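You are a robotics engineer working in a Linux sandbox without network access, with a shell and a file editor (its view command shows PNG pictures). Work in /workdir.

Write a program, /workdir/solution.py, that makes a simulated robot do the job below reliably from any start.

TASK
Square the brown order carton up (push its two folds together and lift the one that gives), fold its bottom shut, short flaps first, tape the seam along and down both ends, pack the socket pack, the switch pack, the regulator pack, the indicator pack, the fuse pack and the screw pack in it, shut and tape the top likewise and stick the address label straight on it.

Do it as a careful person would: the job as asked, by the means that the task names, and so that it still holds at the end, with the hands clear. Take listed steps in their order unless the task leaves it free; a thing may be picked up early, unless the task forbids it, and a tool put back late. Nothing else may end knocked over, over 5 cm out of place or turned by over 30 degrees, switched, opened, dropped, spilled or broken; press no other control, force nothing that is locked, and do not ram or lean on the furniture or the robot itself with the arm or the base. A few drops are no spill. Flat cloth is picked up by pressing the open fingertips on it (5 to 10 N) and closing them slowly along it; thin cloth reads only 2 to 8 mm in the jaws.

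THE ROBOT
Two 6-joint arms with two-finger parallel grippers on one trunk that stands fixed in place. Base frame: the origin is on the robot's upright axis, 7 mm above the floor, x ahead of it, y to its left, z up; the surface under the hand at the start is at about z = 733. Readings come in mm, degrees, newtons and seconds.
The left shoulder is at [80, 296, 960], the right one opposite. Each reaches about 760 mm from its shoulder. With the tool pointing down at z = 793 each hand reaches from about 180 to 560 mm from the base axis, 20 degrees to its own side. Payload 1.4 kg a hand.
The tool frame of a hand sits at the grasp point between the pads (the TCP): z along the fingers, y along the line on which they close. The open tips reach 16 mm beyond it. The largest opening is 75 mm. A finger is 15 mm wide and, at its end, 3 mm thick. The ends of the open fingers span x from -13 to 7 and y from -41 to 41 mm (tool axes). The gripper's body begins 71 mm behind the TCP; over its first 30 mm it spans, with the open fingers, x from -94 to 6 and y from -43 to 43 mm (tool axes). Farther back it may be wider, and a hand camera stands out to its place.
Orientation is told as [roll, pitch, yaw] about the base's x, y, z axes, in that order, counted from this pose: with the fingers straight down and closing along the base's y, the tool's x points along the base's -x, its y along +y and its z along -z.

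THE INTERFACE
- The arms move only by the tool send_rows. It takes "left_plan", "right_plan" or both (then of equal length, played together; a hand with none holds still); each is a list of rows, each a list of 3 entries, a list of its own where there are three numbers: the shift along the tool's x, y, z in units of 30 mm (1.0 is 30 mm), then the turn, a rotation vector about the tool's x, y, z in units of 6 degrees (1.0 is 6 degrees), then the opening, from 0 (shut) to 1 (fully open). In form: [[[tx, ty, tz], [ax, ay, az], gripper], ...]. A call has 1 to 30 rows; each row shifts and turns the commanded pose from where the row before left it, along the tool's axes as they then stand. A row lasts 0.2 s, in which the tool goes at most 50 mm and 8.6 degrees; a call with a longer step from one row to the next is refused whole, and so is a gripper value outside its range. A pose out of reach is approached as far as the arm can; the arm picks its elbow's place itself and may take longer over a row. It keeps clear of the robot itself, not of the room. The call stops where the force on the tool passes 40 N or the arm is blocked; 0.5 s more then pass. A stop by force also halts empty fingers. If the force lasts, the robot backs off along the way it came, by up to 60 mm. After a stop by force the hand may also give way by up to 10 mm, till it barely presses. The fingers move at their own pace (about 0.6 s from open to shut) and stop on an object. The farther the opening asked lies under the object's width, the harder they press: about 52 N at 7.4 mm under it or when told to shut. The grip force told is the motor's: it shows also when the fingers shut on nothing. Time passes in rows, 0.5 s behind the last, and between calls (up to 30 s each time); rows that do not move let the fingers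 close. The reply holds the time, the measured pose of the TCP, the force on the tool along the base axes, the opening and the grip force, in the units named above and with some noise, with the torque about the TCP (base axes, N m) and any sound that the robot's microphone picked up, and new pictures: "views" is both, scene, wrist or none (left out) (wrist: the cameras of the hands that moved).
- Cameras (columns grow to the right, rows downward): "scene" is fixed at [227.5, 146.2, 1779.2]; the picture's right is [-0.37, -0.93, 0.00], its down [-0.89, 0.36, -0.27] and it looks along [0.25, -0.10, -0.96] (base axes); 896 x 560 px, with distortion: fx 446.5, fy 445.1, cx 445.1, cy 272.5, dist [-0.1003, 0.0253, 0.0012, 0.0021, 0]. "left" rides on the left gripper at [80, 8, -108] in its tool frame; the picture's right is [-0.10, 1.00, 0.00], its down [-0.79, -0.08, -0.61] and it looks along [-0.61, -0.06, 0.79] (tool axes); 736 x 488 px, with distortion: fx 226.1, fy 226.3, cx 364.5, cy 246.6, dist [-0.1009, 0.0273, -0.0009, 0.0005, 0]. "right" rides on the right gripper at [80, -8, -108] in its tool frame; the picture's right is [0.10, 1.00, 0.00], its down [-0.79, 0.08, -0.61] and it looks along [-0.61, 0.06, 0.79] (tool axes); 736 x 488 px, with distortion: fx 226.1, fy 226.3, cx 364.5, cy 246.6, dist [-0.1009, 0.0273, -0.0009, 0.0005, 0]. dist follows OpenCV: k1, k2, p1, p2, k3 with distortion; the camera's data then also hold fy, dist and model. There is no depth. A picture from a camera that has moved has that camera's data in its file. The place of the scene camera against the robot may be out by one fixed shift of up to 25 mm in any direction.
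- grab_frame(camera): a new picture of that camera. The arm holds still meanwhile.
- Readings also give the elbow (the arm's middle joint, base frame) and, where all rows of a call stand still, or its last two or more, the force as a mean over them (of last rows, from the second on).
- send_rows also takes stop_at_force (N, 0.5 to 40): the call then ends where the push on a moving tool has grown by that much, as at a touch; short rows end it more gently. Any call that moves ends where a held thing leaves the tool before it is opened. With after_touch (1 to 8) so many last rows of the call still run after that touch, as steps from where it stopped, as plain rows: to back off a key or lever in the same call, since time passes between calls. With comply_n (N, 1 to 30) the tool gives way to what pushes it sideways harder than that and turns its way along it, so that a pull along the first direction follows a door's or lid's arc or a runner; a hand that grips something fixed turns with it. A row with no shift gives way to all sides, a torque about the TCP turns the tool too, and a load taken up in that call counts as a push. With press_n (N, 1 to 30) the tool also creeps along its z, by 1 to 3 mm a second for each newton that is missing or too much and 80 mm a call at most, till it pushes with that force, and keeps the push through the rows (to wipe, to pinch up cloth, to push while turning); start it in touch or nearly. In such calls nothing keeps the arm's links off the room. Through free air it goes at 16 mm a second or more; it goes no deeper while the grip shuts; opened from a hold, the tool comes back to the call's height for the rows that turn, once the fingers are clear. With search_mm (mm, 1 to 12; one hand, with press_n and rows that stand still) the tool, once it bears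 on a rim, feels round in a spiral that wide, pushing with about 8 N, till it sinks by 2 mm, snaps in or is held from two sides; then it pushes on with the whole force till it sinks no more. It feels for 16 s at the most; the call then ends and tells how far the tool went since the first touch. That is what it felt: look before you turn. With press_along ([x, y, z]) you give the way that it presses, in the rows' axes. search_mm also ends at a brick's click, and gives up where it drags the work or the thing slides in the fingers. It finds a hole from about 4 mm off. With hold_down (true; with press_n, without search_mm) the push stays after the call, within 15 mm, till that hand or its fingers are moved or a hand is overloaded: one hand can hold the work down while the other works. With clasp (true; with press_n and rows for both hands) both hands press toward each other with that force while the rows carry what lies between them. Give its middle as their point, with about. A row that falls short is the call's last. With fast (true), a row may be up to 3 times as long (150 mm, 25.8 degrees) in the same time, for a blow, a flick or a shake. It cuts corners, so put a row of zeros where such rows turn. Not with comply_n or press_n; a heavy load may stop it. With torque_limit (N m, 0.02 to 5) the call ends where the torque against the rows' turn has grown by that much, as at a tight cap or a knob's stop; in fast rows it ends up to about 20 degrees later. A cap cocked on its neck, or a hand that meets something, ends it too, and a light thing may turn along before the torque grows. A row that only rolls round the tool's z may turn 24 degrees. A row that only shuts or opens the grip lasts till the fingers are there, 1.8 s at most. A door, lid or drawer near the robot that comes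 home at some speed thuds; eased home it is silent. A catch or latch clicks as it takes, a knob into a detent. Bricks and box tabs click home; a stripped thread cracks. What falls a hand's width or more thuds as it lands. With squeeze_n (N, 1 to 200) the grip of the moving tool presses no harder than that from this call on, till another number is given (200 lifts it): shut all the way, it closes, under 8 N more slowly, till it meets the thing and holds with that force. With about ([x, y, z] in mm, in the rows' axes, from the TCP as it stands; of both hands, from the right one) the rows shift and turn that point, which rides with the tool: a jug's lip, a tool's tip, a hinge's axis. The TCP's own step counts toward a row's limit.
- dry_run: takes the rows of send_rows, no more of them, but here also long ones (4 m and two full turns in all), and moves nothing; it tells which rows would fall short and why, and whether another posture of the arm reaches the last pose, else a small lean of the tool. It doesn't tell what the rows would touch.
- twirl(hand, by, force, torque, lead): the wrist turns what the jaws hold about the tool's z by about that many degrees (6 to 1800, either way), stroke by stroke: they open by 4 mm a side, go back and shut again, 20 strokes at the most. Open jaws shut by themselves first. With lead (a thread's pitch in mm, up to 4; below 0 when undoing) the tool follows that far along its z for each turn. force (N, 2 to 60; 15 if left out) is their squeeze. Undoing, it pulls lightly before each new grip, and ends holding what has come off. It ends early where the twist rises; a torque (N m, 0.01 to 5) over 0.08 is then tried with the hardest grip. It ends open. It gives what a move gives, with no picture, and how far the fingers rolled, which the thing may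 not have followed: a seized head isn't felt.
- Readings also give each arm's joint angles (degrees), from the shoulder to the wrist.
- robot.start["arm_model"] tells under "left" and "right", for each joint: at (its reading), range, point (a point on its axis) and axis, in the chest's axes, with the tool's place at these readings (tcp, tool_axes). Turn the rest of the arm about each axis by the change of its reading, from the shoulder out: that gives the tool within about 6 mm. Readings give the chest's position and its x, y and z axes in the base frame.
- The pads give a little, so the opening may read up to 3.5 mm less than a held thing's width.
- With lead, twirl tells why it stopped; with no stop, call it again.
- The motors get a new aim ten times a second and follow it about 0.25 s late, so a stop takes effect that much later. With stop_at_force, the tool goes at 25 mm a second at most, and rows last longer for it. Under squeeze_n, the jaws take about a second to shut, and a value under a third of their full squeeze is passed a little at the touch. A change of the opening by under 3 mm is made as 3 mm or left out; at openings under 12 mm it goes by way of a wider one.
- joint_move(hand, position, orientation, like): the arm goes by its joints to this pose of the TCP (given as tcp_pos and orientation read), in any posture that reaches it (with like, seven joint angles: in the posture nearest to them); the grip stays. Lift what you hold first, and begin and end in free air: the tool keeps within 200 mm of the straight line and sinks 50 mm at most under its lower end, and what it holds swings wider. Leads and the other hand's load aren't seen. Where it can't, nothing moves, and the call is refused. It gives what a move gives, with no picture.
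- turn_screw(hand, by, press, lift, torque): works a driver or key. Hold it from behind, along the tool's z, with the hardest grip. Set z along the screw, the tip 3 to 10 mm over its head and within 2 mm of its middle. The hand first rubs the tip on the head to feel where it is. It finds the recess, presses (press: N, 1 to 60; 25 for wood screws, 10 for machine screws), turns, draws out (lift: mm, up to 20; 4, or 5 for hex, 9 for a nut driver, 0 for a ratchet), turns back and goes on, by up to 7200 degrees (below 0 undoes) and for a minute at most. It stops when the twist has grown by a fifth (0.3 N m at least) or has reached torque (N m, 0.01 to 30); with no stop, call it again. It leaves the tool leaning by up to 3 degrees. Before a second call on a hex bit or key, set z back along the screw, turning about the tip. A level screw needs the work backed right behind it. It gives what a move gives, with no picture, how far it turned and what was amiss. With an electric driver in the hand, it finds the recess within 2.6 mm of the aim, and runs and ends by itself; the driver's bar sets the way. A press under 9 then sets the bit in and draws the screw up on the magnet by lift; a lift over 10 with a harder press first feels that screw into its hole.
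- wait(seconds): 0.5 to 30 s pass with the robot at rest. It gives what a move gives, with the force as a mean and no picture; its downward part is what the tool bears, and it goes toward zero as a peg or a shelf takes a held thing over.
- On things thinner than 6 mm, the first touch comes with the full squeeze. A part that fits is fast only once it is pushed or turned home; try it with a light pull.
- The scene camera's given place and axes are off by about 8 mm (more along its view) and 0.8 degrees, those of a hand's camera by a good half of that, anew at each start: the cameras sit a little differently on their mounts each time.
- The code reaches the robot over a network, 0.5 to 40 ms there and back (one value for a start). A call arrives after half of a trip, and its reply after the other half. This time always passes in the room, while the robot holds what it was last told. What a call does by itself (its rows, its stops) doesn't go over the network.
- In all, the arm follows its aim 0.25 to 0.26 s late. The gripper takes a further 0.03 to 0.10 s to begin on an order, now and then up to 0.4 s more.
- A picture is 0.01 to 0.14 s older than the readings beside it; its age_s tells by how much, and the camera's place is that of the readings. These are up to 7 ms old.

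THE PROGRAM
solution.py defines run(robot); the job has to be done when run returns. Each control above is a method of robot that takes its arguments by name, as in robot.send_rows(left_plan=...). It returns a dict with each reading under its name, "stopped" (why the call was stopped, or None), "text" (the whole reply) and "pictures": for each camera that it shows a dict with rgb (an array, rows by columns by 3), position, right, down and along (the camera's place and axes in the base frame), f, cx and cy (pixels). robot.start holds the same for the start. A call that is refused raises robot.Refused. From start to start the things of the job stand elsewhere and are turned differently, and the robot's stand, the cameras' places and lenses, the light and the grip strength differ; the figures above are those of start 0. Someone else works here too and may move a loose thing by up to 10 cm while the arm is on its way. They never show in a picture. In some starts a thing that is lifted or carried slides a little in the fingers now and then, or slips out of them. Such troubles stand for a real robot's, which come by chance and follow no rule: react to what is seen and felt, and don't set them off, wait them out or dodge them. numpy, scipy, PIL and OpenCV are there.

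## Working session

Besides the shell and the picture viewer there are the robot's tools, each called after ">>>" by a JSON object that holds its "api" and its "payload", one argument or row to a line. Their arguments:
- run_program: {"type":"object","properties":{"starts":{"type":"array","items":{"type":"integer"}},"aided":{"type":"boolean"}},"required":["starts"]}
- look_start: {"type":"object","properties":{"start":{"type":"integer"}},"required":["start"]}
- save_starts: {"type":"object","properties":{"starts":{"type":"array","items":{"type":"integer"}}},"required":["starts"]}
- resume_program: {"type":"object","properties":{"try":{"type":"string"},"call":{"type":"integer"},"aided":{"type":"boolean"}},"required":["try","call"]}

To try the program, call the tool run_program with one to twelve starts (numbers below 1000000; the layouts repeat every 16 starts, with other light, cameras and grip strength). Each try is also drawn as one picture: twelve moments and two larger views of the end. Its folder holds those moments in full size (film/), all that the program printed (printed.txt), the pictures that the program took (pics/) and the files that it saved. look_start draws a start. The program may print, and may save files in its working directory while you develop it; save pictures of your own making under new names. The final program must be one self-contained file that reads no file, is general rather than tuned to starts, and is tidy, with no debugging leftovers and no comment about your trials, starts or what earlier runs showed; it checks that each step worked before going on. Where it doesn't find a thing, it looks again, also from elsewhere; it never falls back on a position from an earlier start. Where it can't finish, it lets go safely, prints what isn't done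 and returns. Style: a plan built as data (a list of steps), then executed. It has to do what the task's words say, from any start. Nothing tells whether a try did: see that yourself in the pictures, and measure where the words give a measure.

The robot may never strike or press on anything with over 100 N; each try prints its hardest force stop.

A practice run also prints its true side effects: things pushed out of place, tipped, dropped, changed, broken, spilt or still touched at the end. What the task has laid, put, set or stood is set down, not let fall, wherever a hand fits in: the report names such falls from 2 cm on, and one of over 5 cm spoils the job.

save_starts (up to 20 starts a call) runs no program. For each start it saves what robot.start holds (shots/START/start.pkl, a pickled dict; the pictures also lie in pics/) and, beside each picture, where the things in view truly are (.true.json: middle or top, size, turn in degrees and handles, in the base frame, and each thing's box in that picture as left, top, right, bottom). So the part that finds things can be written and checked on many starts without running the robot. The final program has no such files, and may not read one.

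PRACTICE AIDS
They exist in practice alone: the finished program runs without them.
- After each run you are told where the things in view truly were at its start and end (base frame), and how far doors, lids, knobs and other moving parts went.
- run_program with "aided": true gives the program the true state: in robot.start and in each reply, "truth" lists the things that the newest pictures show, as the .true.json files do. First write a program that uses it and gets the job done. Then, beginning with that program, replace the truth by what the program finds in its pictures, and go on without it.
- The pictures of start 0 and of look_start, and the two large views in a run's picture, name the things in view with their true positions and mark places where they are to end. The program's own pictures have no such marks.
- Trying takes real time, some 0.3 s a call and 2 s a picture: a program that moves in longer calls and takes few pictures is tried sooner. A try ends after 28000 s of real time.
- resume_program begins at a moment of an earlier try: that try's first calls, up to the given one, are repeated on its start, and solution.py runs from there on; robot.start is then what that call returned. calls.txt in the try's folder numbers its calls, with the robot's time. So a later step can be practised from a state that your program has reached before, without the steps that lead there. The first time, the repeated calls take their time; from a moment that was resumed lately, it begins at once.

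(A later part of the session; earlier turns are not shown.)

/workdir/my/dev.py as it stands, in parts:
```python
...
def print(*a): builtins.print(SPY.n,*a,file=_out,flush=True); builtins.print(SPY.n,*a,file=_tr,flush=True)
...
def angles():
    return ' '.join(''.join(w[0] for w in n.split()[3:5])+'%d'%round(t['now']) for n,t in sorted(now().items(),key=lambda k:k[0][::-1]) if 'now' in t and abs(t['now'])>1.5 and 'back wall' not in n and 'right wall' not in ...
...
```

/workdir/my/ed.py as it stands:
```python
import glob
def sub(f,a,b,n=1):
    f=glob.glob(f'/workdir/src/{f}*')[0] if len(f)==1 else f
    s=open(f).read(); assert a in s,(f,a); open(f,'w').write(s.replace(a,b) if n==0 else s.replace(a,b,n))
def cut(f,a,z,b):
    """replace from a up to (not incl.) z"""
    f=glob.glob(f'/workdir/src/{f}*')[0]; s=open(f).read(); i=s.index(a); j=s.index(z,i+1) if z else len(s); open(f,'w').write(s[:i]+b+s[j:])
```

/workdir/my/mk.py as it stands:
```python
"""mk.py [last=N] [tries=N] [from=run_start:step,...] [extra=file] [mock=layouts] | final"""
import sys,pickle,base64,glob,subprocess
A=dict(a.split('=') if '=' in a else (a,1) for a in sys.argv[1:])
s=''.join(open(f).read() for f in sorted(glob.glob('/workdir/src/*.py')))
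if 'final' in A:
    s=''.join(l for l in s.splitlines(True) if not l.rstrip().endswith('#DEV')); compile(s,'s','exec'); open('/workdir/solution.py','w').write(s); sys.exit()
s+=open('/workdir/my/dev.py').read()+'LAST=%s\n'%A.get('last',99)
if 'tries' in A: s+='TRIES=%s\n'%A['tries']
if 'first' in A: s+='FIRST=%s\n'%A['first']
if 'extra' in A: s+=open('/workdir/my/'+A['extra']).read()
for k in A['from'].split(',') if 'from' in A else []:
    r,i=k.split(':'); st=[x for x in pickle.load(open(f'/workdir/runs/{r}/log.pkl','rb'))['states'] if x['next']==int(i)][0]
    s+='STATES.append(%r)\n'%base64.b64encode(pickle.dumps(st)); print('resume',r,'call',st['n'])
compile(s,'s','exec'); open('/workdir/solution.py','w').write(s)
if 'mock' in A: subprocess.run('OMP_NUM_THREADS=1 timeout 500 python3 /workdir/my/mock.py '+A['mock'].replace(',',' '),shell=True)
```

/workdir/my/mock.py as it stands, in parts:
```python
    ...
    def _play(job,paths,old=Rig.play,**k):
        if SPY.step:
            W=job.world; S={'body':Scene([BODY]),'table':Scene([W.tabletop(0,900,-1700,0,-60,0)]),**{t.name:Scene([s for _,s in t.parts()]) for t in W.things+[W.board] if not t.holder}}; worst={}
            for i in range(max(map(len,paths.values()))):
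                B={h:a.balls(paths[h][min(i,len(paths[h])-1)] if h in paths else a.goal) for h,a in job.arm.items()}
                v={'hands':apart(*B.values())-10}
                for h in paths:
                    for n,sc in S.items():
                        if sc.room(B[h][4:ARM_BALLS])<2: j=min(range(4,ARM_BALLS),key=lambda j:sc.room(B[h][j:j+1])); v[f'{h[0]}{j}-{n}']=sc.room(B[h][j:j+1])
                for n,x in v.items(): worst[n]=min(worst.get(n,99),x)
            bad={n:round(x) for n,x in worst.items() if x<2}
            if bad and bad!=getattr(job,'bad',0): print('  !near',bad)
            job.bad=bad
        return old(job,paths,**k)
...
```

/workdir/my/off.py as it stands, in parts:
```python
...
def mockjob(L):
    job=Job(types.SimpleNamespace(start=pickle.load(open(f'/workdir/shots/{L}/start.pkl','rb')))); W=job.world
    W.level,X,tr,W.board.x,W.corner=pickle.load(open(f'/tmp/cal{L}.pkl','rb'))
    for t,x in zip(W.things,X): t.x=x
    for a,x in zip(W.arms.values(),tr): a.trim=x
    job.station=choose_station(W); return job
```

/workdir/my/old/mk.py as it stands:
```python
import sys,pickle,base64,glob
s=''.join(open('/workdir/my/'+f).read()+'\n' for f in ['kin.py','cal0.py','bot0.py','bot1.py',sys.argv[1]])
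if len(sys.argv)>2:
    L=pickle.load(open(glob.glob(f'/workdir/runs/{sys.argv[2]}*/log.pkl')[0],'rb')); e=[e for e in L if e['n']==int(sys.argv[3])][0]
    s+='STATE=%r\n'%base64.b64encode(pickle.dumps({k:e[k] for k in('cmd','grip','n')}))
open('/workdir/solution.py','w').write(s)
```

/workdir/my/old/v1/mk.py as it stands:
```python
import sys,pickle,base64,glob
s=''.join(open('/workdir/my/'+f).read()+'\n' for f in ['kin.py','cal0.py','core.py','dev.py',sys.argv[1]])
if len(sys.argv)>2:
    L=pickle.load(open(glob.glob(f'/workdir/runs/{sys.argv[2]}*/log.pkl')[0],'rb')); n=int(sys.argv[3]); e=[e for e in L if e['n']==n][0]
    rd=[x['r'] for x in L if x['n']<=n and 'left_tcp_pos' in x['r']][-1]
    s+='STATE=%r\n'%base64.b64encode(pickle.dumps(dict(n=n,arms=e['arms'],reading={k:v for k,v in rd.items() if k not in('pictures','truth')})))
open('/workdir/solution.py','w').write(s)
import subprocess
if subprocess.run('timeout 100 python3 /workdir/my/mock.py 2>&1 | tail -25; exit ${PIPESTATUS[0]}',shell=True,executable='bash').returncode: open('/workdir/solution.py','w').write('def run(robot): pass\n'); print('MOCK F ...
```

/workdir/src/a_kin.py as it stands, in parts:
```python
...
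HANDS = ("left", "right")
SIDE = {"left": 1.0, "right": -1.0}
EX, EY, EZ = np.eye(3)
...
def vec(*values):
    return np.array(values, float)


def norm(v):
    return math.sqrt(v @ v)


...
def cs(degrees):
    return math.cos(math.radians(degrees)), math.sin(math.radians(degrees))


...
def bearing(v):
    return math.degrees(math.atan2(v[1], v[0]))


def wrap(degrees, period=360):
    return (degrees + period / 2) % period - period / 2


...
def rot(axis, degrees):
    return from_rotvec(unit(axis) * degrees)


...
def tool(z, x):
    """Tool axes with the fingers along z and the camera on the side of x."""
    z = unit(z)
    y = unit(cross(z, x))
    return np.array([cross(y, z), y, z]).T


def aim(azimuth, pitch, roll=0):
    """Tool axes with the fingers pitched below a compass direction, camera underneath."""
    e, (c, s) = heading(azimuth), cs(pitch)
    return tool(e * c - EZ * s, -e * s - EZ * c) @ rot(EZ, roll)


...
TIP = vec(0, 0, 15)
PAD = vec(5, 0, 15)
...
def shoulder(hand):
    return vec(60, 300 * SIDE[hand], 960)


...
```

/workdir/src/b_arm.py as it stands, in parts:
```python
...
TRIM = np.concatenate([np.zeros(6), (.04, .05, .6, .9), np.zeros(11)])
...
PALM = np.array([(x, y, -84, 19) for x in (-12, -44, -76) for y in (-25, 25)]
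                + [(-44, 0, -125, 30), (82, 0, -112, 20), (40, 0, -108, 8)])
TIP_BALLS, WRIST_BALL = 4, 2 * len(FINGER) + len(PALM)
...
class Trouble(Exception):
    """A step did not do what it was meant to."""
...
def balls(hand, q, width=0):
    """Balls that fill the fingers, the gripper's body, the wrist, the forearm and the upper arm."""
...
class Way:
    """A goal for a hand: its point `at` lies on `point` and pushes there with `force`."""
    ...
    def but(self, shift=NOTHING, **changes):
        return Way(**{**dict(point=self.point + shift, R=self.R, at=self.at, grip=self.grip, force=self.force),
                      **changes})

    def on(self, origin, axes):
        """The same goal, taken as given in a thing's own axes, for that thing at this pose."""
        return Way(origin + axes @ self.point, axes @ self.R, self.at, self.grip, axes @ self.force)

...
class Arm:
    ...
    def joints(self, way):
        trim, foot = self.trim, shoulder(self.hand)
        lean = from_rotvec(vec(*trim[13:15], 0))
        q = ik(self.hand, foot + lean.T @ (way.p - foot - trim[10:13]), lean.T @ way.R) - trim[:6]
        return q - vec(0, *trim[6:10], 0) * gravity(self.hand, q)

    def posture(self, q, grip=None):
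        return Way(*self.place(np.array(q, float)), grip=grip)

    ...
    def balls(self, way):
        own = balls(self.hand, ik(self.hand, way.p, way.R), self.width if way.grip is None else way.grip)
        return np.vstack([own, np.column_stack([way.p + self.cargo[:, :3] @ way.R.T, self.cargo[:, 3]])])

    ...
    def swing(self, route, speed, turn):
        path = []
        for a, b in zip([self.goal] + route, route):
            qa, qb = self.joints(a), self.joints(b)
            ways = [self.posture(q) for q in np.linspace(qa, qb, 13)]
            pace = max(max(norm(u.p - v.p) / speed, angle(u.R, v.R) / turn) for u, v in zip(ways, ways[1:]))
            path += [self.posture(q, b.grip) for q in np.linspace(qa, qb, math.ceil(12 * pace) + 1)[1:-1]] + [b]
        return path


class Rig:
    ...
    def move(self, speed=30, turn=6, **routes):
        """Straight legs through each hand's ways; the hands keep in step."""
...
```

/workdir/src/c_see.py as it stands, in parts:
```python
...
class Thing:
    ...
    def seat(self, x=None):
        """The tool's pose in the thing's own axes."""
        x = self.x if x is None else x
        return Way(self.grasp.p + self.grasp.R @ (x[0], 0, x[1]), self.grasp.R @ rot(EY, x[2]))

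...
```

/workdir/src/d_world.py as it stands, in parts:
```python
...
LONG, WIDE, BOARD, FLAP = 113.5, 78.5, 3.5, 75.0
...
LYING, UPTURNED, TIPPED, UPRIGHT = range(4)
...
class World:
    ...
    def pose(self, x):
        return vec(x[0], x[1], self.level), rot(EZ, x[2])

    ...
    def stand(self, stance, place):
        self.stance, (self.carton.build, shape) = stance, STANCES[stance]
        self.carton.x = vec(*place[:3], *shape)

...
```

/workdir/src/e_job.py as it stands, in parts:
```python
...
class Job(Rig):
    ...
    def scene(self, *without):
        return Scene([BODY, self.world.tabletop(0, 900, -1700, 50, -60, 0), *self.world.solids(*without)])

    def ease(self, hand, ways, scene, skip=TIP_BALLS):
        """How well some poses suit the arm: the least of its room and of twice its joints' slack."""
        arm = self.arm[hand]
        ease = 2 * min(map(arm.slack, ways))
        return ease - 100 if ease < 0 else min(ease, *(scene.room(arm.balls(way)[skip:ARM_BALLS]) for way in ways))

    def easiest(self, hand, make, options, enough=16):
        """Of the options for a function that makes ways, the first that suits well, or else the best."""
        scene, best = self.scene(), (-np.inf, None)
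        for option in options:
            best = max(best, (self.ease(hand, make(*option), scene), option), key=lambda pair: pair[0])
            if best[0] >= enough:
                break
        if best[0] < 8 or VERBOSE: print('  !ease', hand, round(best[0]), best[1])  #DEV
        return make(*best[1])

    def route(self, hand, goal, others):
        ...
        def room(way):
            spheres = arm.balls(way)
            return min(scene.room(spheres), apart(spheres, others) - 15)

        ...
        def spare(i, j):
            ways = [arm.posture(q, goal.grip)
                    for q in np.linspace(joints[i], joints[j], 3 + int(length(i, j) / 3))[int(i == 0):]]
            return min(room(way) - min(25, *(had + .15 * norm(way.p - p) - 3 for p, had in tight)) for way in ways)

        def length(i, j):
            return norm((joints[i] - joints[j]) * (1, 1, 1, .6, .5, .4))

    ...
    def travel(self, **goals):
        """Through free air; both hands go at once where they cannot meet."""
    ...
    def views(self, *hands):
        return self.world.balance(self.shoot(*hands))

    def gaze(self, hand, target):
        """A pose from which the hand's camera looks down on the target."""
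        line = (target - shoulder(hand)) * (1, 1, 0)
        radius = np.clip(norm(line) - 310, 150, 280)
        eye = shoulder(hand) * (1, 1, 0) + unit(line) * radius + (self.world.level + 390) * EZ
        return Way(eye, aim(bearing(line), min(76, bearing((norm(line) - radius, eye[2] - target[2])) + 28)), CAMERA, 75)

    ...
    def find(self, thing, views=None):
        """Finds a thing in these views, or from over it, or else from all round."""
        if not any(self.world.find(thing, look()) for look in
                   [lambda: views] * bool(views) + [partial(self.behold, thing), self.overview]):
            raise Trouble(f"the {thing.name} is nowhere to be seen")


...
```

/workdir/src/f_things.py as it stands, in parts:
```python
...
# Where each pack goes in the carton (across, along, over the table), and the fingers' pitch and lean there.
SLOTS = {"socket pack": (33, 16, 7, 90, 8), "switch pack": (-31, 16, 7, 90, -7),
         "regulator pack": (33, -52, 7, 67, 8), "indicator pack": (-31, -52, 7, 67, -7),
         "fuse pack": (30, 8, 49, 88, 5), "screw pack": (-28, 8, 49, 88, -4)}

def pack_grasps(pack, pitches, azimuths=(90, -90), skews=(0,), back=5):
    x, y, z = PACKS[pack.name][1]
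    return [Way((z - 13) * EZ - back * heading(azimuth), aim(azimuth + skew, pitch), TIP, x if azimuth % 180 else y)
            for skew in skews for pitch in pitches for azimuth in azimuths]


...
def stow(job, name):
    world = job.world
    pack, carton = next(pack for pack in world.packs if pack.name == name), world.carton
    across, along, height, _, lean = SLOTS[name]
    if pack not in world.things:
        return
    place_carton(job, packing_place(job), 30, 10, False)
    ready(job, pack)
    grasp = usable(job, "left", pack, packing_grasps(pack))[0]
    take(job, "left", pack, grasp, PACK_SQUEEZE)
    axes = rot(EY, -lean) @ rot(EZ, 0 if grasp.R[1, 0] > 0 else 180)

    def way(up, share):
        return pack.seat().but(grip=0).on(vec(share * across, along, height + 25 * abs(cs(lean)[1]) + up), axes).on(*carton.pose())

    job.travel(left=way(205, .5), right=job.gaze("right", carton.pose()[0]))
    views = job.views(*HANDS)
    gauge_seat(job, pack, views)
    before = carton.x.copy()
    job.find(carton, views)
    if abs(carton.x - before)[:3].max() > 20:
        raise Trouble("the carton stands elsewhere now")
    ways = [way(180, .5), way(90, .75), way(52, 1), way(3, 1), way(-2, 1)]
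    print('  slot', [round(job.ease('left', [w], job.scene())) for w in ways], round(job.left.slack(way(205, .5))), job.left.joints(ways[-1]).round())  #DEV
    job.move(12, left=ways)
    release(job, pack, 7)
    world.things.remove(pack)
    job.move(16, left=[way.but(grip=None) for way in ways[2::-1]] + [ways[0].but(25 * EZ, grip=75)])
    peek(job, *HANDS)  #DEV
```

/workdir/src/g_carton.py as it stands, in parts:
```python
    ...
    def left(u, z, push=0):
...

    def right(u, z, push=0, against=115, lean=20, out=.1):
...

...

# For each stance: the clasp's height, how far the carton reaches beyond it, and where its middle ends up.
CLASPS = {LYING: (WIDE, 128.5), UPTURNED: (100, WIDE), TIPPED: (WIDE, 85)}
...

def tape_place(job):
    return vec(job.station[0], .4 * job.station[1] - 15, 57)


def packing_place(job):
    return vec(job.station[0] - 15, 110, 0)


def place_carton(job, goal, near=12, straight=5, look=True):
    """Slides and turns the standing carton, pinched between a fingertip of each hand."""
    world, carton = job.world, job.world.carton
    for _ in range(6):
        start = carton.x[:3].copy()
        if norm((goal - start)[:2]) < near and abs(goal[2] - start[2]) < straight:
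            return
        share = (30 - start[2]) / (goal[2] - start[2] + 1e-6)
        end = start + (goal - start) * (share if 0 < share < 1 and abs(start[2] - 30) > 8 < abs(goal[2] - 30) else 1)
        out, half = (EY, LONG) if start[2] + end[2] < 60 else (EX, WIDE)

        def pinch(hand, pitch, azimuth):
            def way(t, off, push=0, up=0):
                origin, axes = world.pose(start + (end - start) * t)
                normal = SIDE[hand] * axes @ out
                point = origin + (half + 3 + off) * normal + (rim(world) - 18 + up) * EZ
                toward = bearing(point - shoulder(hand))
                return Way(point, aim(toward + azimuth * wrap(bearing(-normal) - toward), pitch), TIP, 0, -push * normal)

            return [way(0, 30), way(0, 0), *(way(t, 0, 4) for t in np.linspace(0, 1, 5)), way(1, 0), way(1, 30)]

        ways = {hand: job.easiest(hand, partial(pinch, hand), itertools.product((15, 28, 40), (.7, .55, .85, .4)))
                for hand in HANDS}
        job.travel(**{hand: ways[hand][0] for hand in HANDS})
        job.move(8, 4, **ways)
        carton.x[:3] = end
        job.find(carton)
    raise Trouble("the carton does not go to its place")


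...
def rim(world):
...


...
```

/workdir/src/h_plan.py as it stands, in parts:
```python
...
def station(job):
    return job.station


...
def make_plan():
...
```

```bash
cd /workdir/my; python3 - <<'E'
from ed import *
sub('b',"(82, 0, -112, 20)","(82, 0, -112, 16)")
sub('b','''[1:-1]] + [b]
        return path
''','''[1:-1]] + [b]
        return [way.but(grip=None) if i < 2 and (way.grip or 0) > self.grip else way
                for i, way in enumerate(path[:-1])] + path[-1:]
''')
sub('e','''            spheres = arm.balls(way)
''','''            spheres = arm.balls(way.but(grip=goal.grip if norm(way.p - arm.goal.p) > 70 else None))
''')
sub('e','''            ways = [arm.posture(q, goal.grip)
                    for q in np.linspace(joints[i], joints[j], 3 + int(length(i, j) / 3))[int(i == 0):]]
            return min(room(way) - min(25, *(had + .15 * norm(way.p - p) - 3 for p, had in tight)) for way in ways)
''','''            ways = map(arm.posture, np.linspace(joints[i], joints[j], 3 + int(length(i, j) / 3)))
            return min(room(way) - min(22, *(min(had, 16) + .12 * norm(way.p - p) - 4 for p, had in tight)) for way in ways)
''')
cut('g',"# For each stance: the clasp","def tape_place",'''# For each stance: where the fingertips clasp an end wall, how far the carton reaches from the robot,
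# and the height of the point that will be its middle after the turn.
CLASPS = {LYING: (vec(0, 0, 90), 128.5, WIDE), UPTURNED: (vec(-12, 0, 104), WIDE, 100), TIPPED: (vec(-3, 0, 90), 85, WIDE)}


def roll_over(job, stance):
    """Clasps the end walls between both hands and gives the carton a quarter turn away from the robot."""
    world, carton = job.world, job.world.carton
    if world.stance > stance:
        return
    spot, far, middle = CLASPS[stance]
    start, end = carton.x[:3].copy(), job.station + (spot[2] - middle - spot[0]) * EX

    def clasp(turn, up=0, push=0, gap=0):
        (c, s), (inward, slant) = cs(turn), cs(12 + turn / 15)
        point, way = vec(spot[0], 0, spot[2] * c + (far - spot[0]) * s + up), rot(EY, 10 + turn) @ EX
        return {hand: Way(point + side * (LONG + gap) * EY, tool(way * slant - side * inward * EY, -way), PAD, 52,
                          -side * push * EY).on(*world.pose(start + (end - start) * turn / 90))
                for hand, side in SIDE.items()}

    def follow(speed, *clasps):
        job.move(speed, 4, **{hand: [ways[hand] for ways in clasps] for hand in HANDS})

    job.travel(**clasp(0, gap=28))
    follow(8, clasp(0, gap=-2), clasp(0, push=7))
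    print('   span', round(norm(job.left.point() - job.right.point())), angles())  #DEV
    if abs(norm(job.left.point() - job.right.point()) - 2 * LONG) > 15:
        raise Trouble("the hands missed the carton's end walls")
    follow(10, *(clasp(turn, 18, 7) for turn in range(0, 91, 15)))
    world.stand(stance + 1, job.station)
    follow(5, clasp(90, push=7), clasp(90))
    follow(10, clasp(90, gap=20), clasp(90, 15, gap=35))
    job.find(carton)


''')
sub('g',"job.station[0] - 15, 110, 0","job.station[0] - 15, 75, 0")
sub('g',"out, half = (EY, LONG) if start[2] + end[2] < 60 else (EX, WIDE)","out, half, spot = (EY, LONG, -25 * EX) if start[2] + end[2] < 60 else (EX, WIDE, 45 * EY)")
sub('g','''            def way(t, off, push=0, up=0):''','''            def way(t, off, push=0):''')
sub('g',"point = origin + (half + 3 + off) * normal + (rim(world) - 18 + up) * EZ","point = origin + axes @ spot + (half + 3 + off) * normal + (rim(world) - 18) * EZ")
cut('f','SLOTS = {','\n\ndef pack_grasps','''SLOTS = {"socket pack": (34, 15, 7, 90, 9), "switch pack": (-29, 15, 7, 90, -4),
         "regulator pack": (34, -52, 7, 67, 9), "indicator pack": (-29, -52, 7, 67, -3),
         "fuse pack": (31, 8, 49, 88, 6), "screw pack": (-27, 8, 49, 88, -2)}
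''')
cut('f','    axes = rot(EY, -lean)','    views = job.views(*HANDS)','''
    def way(up, share):
        tilt = 14 + share * (lean - 14)
        axes = rot(EY, -tilt) @ rot(EZ, 0 if grasp.R[1, 0] > 0 else 180)
        origin = vec(18 + share * (across - 18), along, height + 25 * abs(cs(tilt)[1]) + up)
        return pack.seat().but(grip=0).on(origin, axes).on(*carton.pose())

    job.travel(left=way(205 - height, 0), right=job.gaze("right", carton.pose()[0]))
''')
sub('f',"[way(180, .5), way(90, .75), way(52, 1), way(3, 1), way(-2, 1)]","[way(190 - height, 0), way(110 - height, .55), way(58 - .6 * height, 1), way(3, 1), way(-2, 1)]")
sub('f',"way(205, .5)","way(205 - height, 0)")
sub('f',"ways[0].but(25 * EZ, grip=75)","ways[0].but(10 * EZ, grip=75)")
sub('mock.py',"for t in W.things+[W.board] if not t.holder}","for t in W.things+[W.board] if not t.holder and not(t is W.carton and make_plan()[SPY.step][1] in(fold_flaps,square_up))}")
sub('mock.py',"if x<2}","if x<2 and n not in('r6-tape gun','r7-tape gun','l4-carton')}")
sub('mock.py',"if bad and bad!=getattr(job,'bad',0): print('  !near',bad)\n            job.bad=bad","seen=job.__dict__.setdefault('bad',{}); bad={n:x for n,x in bad.items() if x<seen.get((SPY.step,n),9)-2}; seen.update({(SPY.step,n):x for n,x in bad.items()})\n            if bad: print('  !near',*['%s %d'%k for k in sorted(bad.items(),key=lambda k:k[1])[:3]])")
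E
time N=50 python3 mk.py mock=10 2>&1 | tail -70
```

```text
--- layout 10
1   park [464 -627 -117]
9   !ease left 5 (15, 0.55)
9   !ease left -13 (28, 0.55)
9   !near l7-carton -14 l6-carton -13 l5-carton -10
13   !route right 0 (0, 2, 10, 1) [15, 65] [180 -199 1126]
15   !ease right -15 (15, 0.7)
15   !near r6-carton -15 r4-carton -15 r5-carton -15
15   slot [38, 28, 18, 2, 2] 16 [38 44 89 40 96 -52]
15   !near l17-carton 2
15   !near l6-carton -1
16   slot [38, 28, 11, 2, 2] 16 [39 44 88 50 88 -51]
16   !near l17-carton 2
16   !near l7-carton -4
16   !near l9-carton 0 l5-carton 2
17   slot [62, 30, 9, 9, 9] 29 [36 39 99 21 77 -53]
18   slot [64, 15, 8, 8, 8] 30 [37 39 101 27 70 -49]
18   !near l5-carton -5
18   !near l7-carton 0
19   slot [46, 24, 13, 5, 5] 19 [37 43 83 48 92 -53]
19   !near l6-carton -3
20   slot [47, 22, 8, 5, 5] 20 [40 40 89 51 87 -50]
20   !near l7-carton -1
21   !ease left -13 (15, 0.85)
21   !near l5-carton -16 l7-carton -15 l6-carton -15
23   !ease left -4 (28, 0.55)
23   !near l8-carton -5 l9-carton -4
23   !ease left -13 (28, 0.55)
23   !near l7-carton -14 l6-carton -13 l5-carton -10
end == end t1207 real 9
real	0m10.209s
user	0m10.170s
sys	0m0.033s
```

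```bash
cd /workdir/my; python3 - <<'E'
from ed import *
sub('e','def easiest(self, hand, make, options, enough=16):','def easiest(self, hand, make, options, *without):')
sub('e','scene, best = self.scene(), (-np.inf, None)','scene, best = self.scene(*without), (-np.inf, None)')
sub('e','if best[0] >= enough:','if best[0] >= 16:')
sub('g','def pinch(hand, pitch, azimuth):','def pinch(hand, pitch, slant):')
sub('g','''                toward = bearing(point - shoulder(hand))
                return Way(point, aim(toward + azimuth * wrap(bearing(-normal) - toward), pitch), TIP, 0, -push * normal)
''','''                turn = np.clip(wrap(bearing(point - shoulder(hand)) - bearing(-normal)), -slant, slant)
                return Way(point, aim(bearing(-normal) + turn, pitch), TIP, 0, -push * normal)
''')
cut('g','        ways = {hand: job.easiest(hand, partial(pinch','        job.travel(**{hand: ways[hand][0]','''        options = [(15, 25), (15, 38), (28, 25), (15, 48), (28, 38), (40, 20), (15, 56), (28, 50), (38, 38)]
        ways = {hand: job.easiest(hand, partial(pinch, hand), options, carton) for hand in HANDS}
''')
cut('f','SLOTS = {','\n\ndef pack_grasps','''SLOTS = {"socket pack": (33, 14, 7, 91, 11), "switch pack": (-29, 14, 7, 91, -9),
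         "regulator pack": (33, -53, 7, 67, 11), "indicator pack": (-29, -53, 7, 67, -8),
         "fuse pack": (30, 8, 49, 89, 9), "screw pack": (-27, 8, 49, 89, -5)}
''')
E
python3 mk.py; export OMP_NUM_THREADS=1; (timeout 500 python3 mock.py 0 1 2 3 4 5 6 7 > /tmp/a.txt 2>&1 & timeout 500 python3 mock.py 8 9 10 11 12 13 14 15 > /tmp/b.txt 2>&1; wait); cat /tmp/a.txt /tmp/b.txt | grep -v -E "slot|near l[0-9]+-carton -?[0-2]( |$)|park|route (left|right) -?[0-3] " | cut -c1-110 | head -150
```

```text
--- layout 0
9   !near l9-carton -5 l8-carton -5
9   !near l7-carton -15 l6-carton -12
15   !near r7-carton -15 r4-carton -15 r8-carton -15
15   !route left 4 (0, 8, 1) [26, 2] [417 84 988]
16   !route left 4 (0, 2, 1) [37, 2] [417 84 988]
16   !near l20-carton -9
18   !near l20-carton -5
21   !near l12-carton -19 l10-carton -18 l6-carton -15
23   !near l7-carton -14 l6-carton -12 l8-carton -1
23   !route right -8 (0, 2, 3, 1) [32, 67] [181 -206 1123]
end == end t1144 real 10
--- layout 1
4   draw fuse pack [693 332 -8]
4   draw regulator pack [665 66 -62]
4   draw screw pack [679 -29 55]
6   !limit right [2 60 124 -90 15 91] [425 -106 835]
9   !near l9-carton -5 l8-carton -5
9   !near l7-carton -15 l6-carton -12
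13   !limit right [2 56 128 -90 15 90] [413 -112 849]
13   !near l20-switch pack 1
14   !limit right [2 60 125 -90 15 90] [422 -112 835]
14   !near l20-switch pack -1
15   !near r7-carton -15 r4-carton -15 r8-carton -15
15   !route left 4 (0, 2, 1) [36, 2] [417 84 1001]
16   !route left 4 (0, 2, 1) [36, 2] [417 84 1001]
16   !near l20-carton -9
18   !near l20-carton -5
19   !route left 4 (0, 8, 1) [38, 5] [420 78 989]
21   !near l12-carton -19 l10-carton -18 l6-carton -15
23   !near l9-carton -5 l8-carton -5
23   !near l7-carton -15 l6-carton -12 r9-carton -1
end == end t1245 real 10
--- layout 2
6   !route right 4 (0, 6, 1) [62, -18] [425 -136 841]
6   !near r19-label feeder -18
9   !near l9-carton -5 l8-carton -5
9   !near l7-carton -15 l6-carton -12
13   !route right 4 (0, 5, 1) [67, -4] [413 -142 855]
13   !near r19-label feeder -4
13   !near r20-label feeder -3
13   !near r20-label feeder -6
13   !near r20-label feeder -29
14   !route right 4 (0, 6, 1) [68, -18] [422 -142 841]
14   !near r19-label feeder -18
14   !near r20-label feeder -5
14   !near r20-label feeder -29
14   !near r6-carton -5
15   !near r7-carton -15 r4-carton -15 r8-carton -15
16   !near l20-carton -9
18   !near l20-carton -5
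19   !route left 4 (0, 8, 1) [55, 5] [420 78 995]
21   !near l12-carton -19 l10-carton -18 l6-carton -15
23   !near l7-carton -14 l6-carton -12 l8-carton -1
--- layout 3
9   !near l9-carton -5 l8-carton -5
9   !near l7-carton -15 l6-carton -12
15   !near r7-carton -15 r4-carton -15 r8-carton -15
15   !route left 4 (0, 2, 1) [37, 2] [417 84 997]
16   !route left 4 (0, 2, 1) [37, 2] [417 84 997]
16   !near l20-carton -9
18   !near l20-carton -5
19   !route left 4 (0, 4, 1) [48, 5] [420 78 986]
21   !near l12-carton -19 l10-carton -18 l6-carton -15
23   !near l7-carton -14 l6-carton -12 l8-carton -1
23   !route right -6 (0, 2, 8, 1) [32, 67] [181 -206 1132]
end == end t1141 real 10
--- layout 4
9   !near l7-carton -6 l9-carton -5 l8-carton -5
9   !near l7-carton -14 l9-carton -14 l6-carton -14
12   !near r4-carton 1
13   !near r20-label feeder -8
13   !near r20-label feeder -19
14   !near r20-label feeder -11
14   !near r20-label feeder -21
15   !near r8-carton -15 r6-carton -14
15   !route left 4 (0, 3, 1) [42, 2] [417 84 1008]
16   !route left 4 (0, 9, 1) [26, 2] [417 84 1008]
16   !near l20-carton -9
18   !near l20-carton -5
19   !route left 4 (0, 4, 1) [59, 5] [420 78 997]
21   !near l7-carton -14 l6-carton -13
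23   !near l7-carton -16 l6-carton -14 l8-carton -1
23   !near l9-carton -14 l5-carton -7 l8-carton -5
26   !near r4-carton 0 r5-carton 0
end == end t1096 real 10
--- layout 5
3   !limit right [44 17 68 89 90 -2] [222 -128 1139]
3   !limit right [44 17 68 89 90 -2] [222 -128 1139]
6   !limit left [-12 56 102 32 -1 -1] [425 193 839]
6   !limit left [-10 51 113 -1 -1 26] [425 186 839]
6   !limit left [-6 51 125 -55 3 69] [425 165 848]
9   !near l6-carton -10 l7-carton -7 l8-carton -5
9   !near l6-carton -15 l7-carton -14 l5-carton -14
12   !near r4-carton 1
13   !limit left [-12 50 110 21 -1 9] [413 188 853]
13   !limit left [-10 46 120 -12 0 35] [413 181 853]
13   !limit left [-5 48 129 -60 3 72] [413 160 862]
13   !near r20-label feeder -7 l20-indicator pack 1
14   !limit left [-11 53 109 12 -1 15] [422 188 839]
14   !limit left [-10 50 118 -19 1 40] [422 181 839]
14   !limit left [-5 52 126 -61 3 73] [422 160 848]
14   !near r20-label feeder 0
14   !near r20-label feeder -10 l20-indicator pack -1
15   !near r6-carton -2
15   !route left 4 (0, 3, 1) [40, 2] [417 84 1004]
16   !route left 4 (0, 9, 1) [40, 2] [417 84 1004]
16   !near l20-carton -9
18   !near l20-carton -5
19   !route left 4 (0, 2, 1) [17, 5] [420 78 993]
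--- layout 6
9   !near l9-carton -5 l8-carton -5
9   !near l6-carton -15 l7-carton -14 l5-carton -10
13   !near l20-socket pack 1
14   !near l20-socket pack -1
15   !near r7-carton -15 r4-carton -15 r8-carton -15
15   !route left 4 (0, 2, 1) [26, 2] [417 84 999]
16   !route left 4 (0, 9, 1) [53, 2] [417 84 999]
16   !near l20-carton -9
18   !near l20-carton -5
21   !near l12-carton -19 l10-carton -18 l6-carton -15
23   !near l7-carton -14 l6-carton -12 l8-carton -1
23   !near l6-carton -15 l5-carton -10 l9-carton -5
23   !route right -7 (0, 2, 9, 1) [32, 67] [181 -206 1133]
end == end t1134 real 9
--- layout 7
4   draw indicator pack [216 331 46]
4   !ease left -106 (60, 0)
4   !route left 4 (0, 1) [62, -31] [186 331 806]
4   !near l17-body -31
4   !ease left -106 (60, 0)
4   !route left 4 (0, 1) [-31, -31] [186 331 806]
4   !near l17-body -71
4   !limit left [-15 -25 179 -2 88 0] [215 337 766]
4   draw indicator pack [210 361 46]
4   !ease left -105 (60, 0)
4   !route left 4 (0, 1) [-26, -31] [180 355 806]
4   !ease left -105 (60, 0)
4   !route left 4 (0, 1) [-31, -31] [180 355 806]
4   !limit left [-26 -23 178 -3 88 1] [208 366 766]
4   draw indicator pack [199 388 46]
4   !ease left -111 (60, 0)
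4   !route left 4 (0, 1) [-26, -36] [173 366 806]
4   !near l4-body -36
4   !ease left -111 (60, 0)
4   !route left 4 (0, 1) [-36, -36] [173 366 806]
4   !limit left [-17 -36 181 8 97 18] [191 353 766]
4   draw indicator pack [193 359 46]
4   !ease left -110 (30, 90)
4   !near l10-body -75 l5-body -71
```

```bash
cd /workdir/my; cat > a2.py <<'E'
from off import *
job=mockjob(10); W=job.world; job.left.trim=TRIM.copy(); W.things=[W.carton]
for place in [(410,75,0),(410,75,12),(410,75,20),(410,40,10),(390,40,10),(390,20,5),(440,75,15)]:
    W.stand(UPRIGHT,place); sc=job.scene(); out=[]
    for k,v,u in ((0,33,14),(1,-29,14),(2,33,-53),(3,-29,-53),(5,-27,8)):
        p=W.packs[k]; h=SLOTS[p.name][2]
        def e(pitch,lean):
            g=pack_grasps(p,[pitch],back=7 if pitch<80 else -5)[1]; w=g.but(grip=g.grip+7).on(vec(v,u,h+25*abs(cs(lean)[1])),rot(EY,-lean)).on(*W.carton.pose())
            return round(job.ease('left',[w],sc),1),-abs(lean),pitch,lean
        b=max(e(pi,le) for pi in(range(86,100,2) if u>0 else range(61,72,2)) for le in np.sign(v)*np.arange(4,15,2)); out.append((round(b[0]),b[2],int(b[3])))
    print(place,out)
E
python3 a2.py
```

```text
(410, 75, 0) [(8, 94, 14), (-1, 90, -6), (9, 65, 14), (-1, 71, -6), (14, 92, -14)]
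(410, 75, 12) [(8, 92, 14), (-1, 90, -6), (9, 65, 14), (2, 67, -8), (14, 92, -14)]
(410, 75, 20) [(8, 92, 14), (1, 90, -8), (9, 65, 14), (4, 63, -10), (14, 92, -14)]
(410, 40, 10) [(8, 92, 14), (0, 90, -8), (9, 65, 14), (2, 69, -8), (14, 92, -14)]
(390, 40, 10) [(8, 92, 14), (0, 90, -8), (9, 65, 14), (2, 63, -10), (14, 92, -14)]
(390, 20, 5) [(8, 92, 14), (-1, 90, -8), (9, 65, 14), (2, 67, -8), (14, 92, -14)]
(440, 75, 15) [(8, 92, 14), (0, 90, -8), (9, 65, 14), (2, 67, -8), (14, 92, -14)]
```

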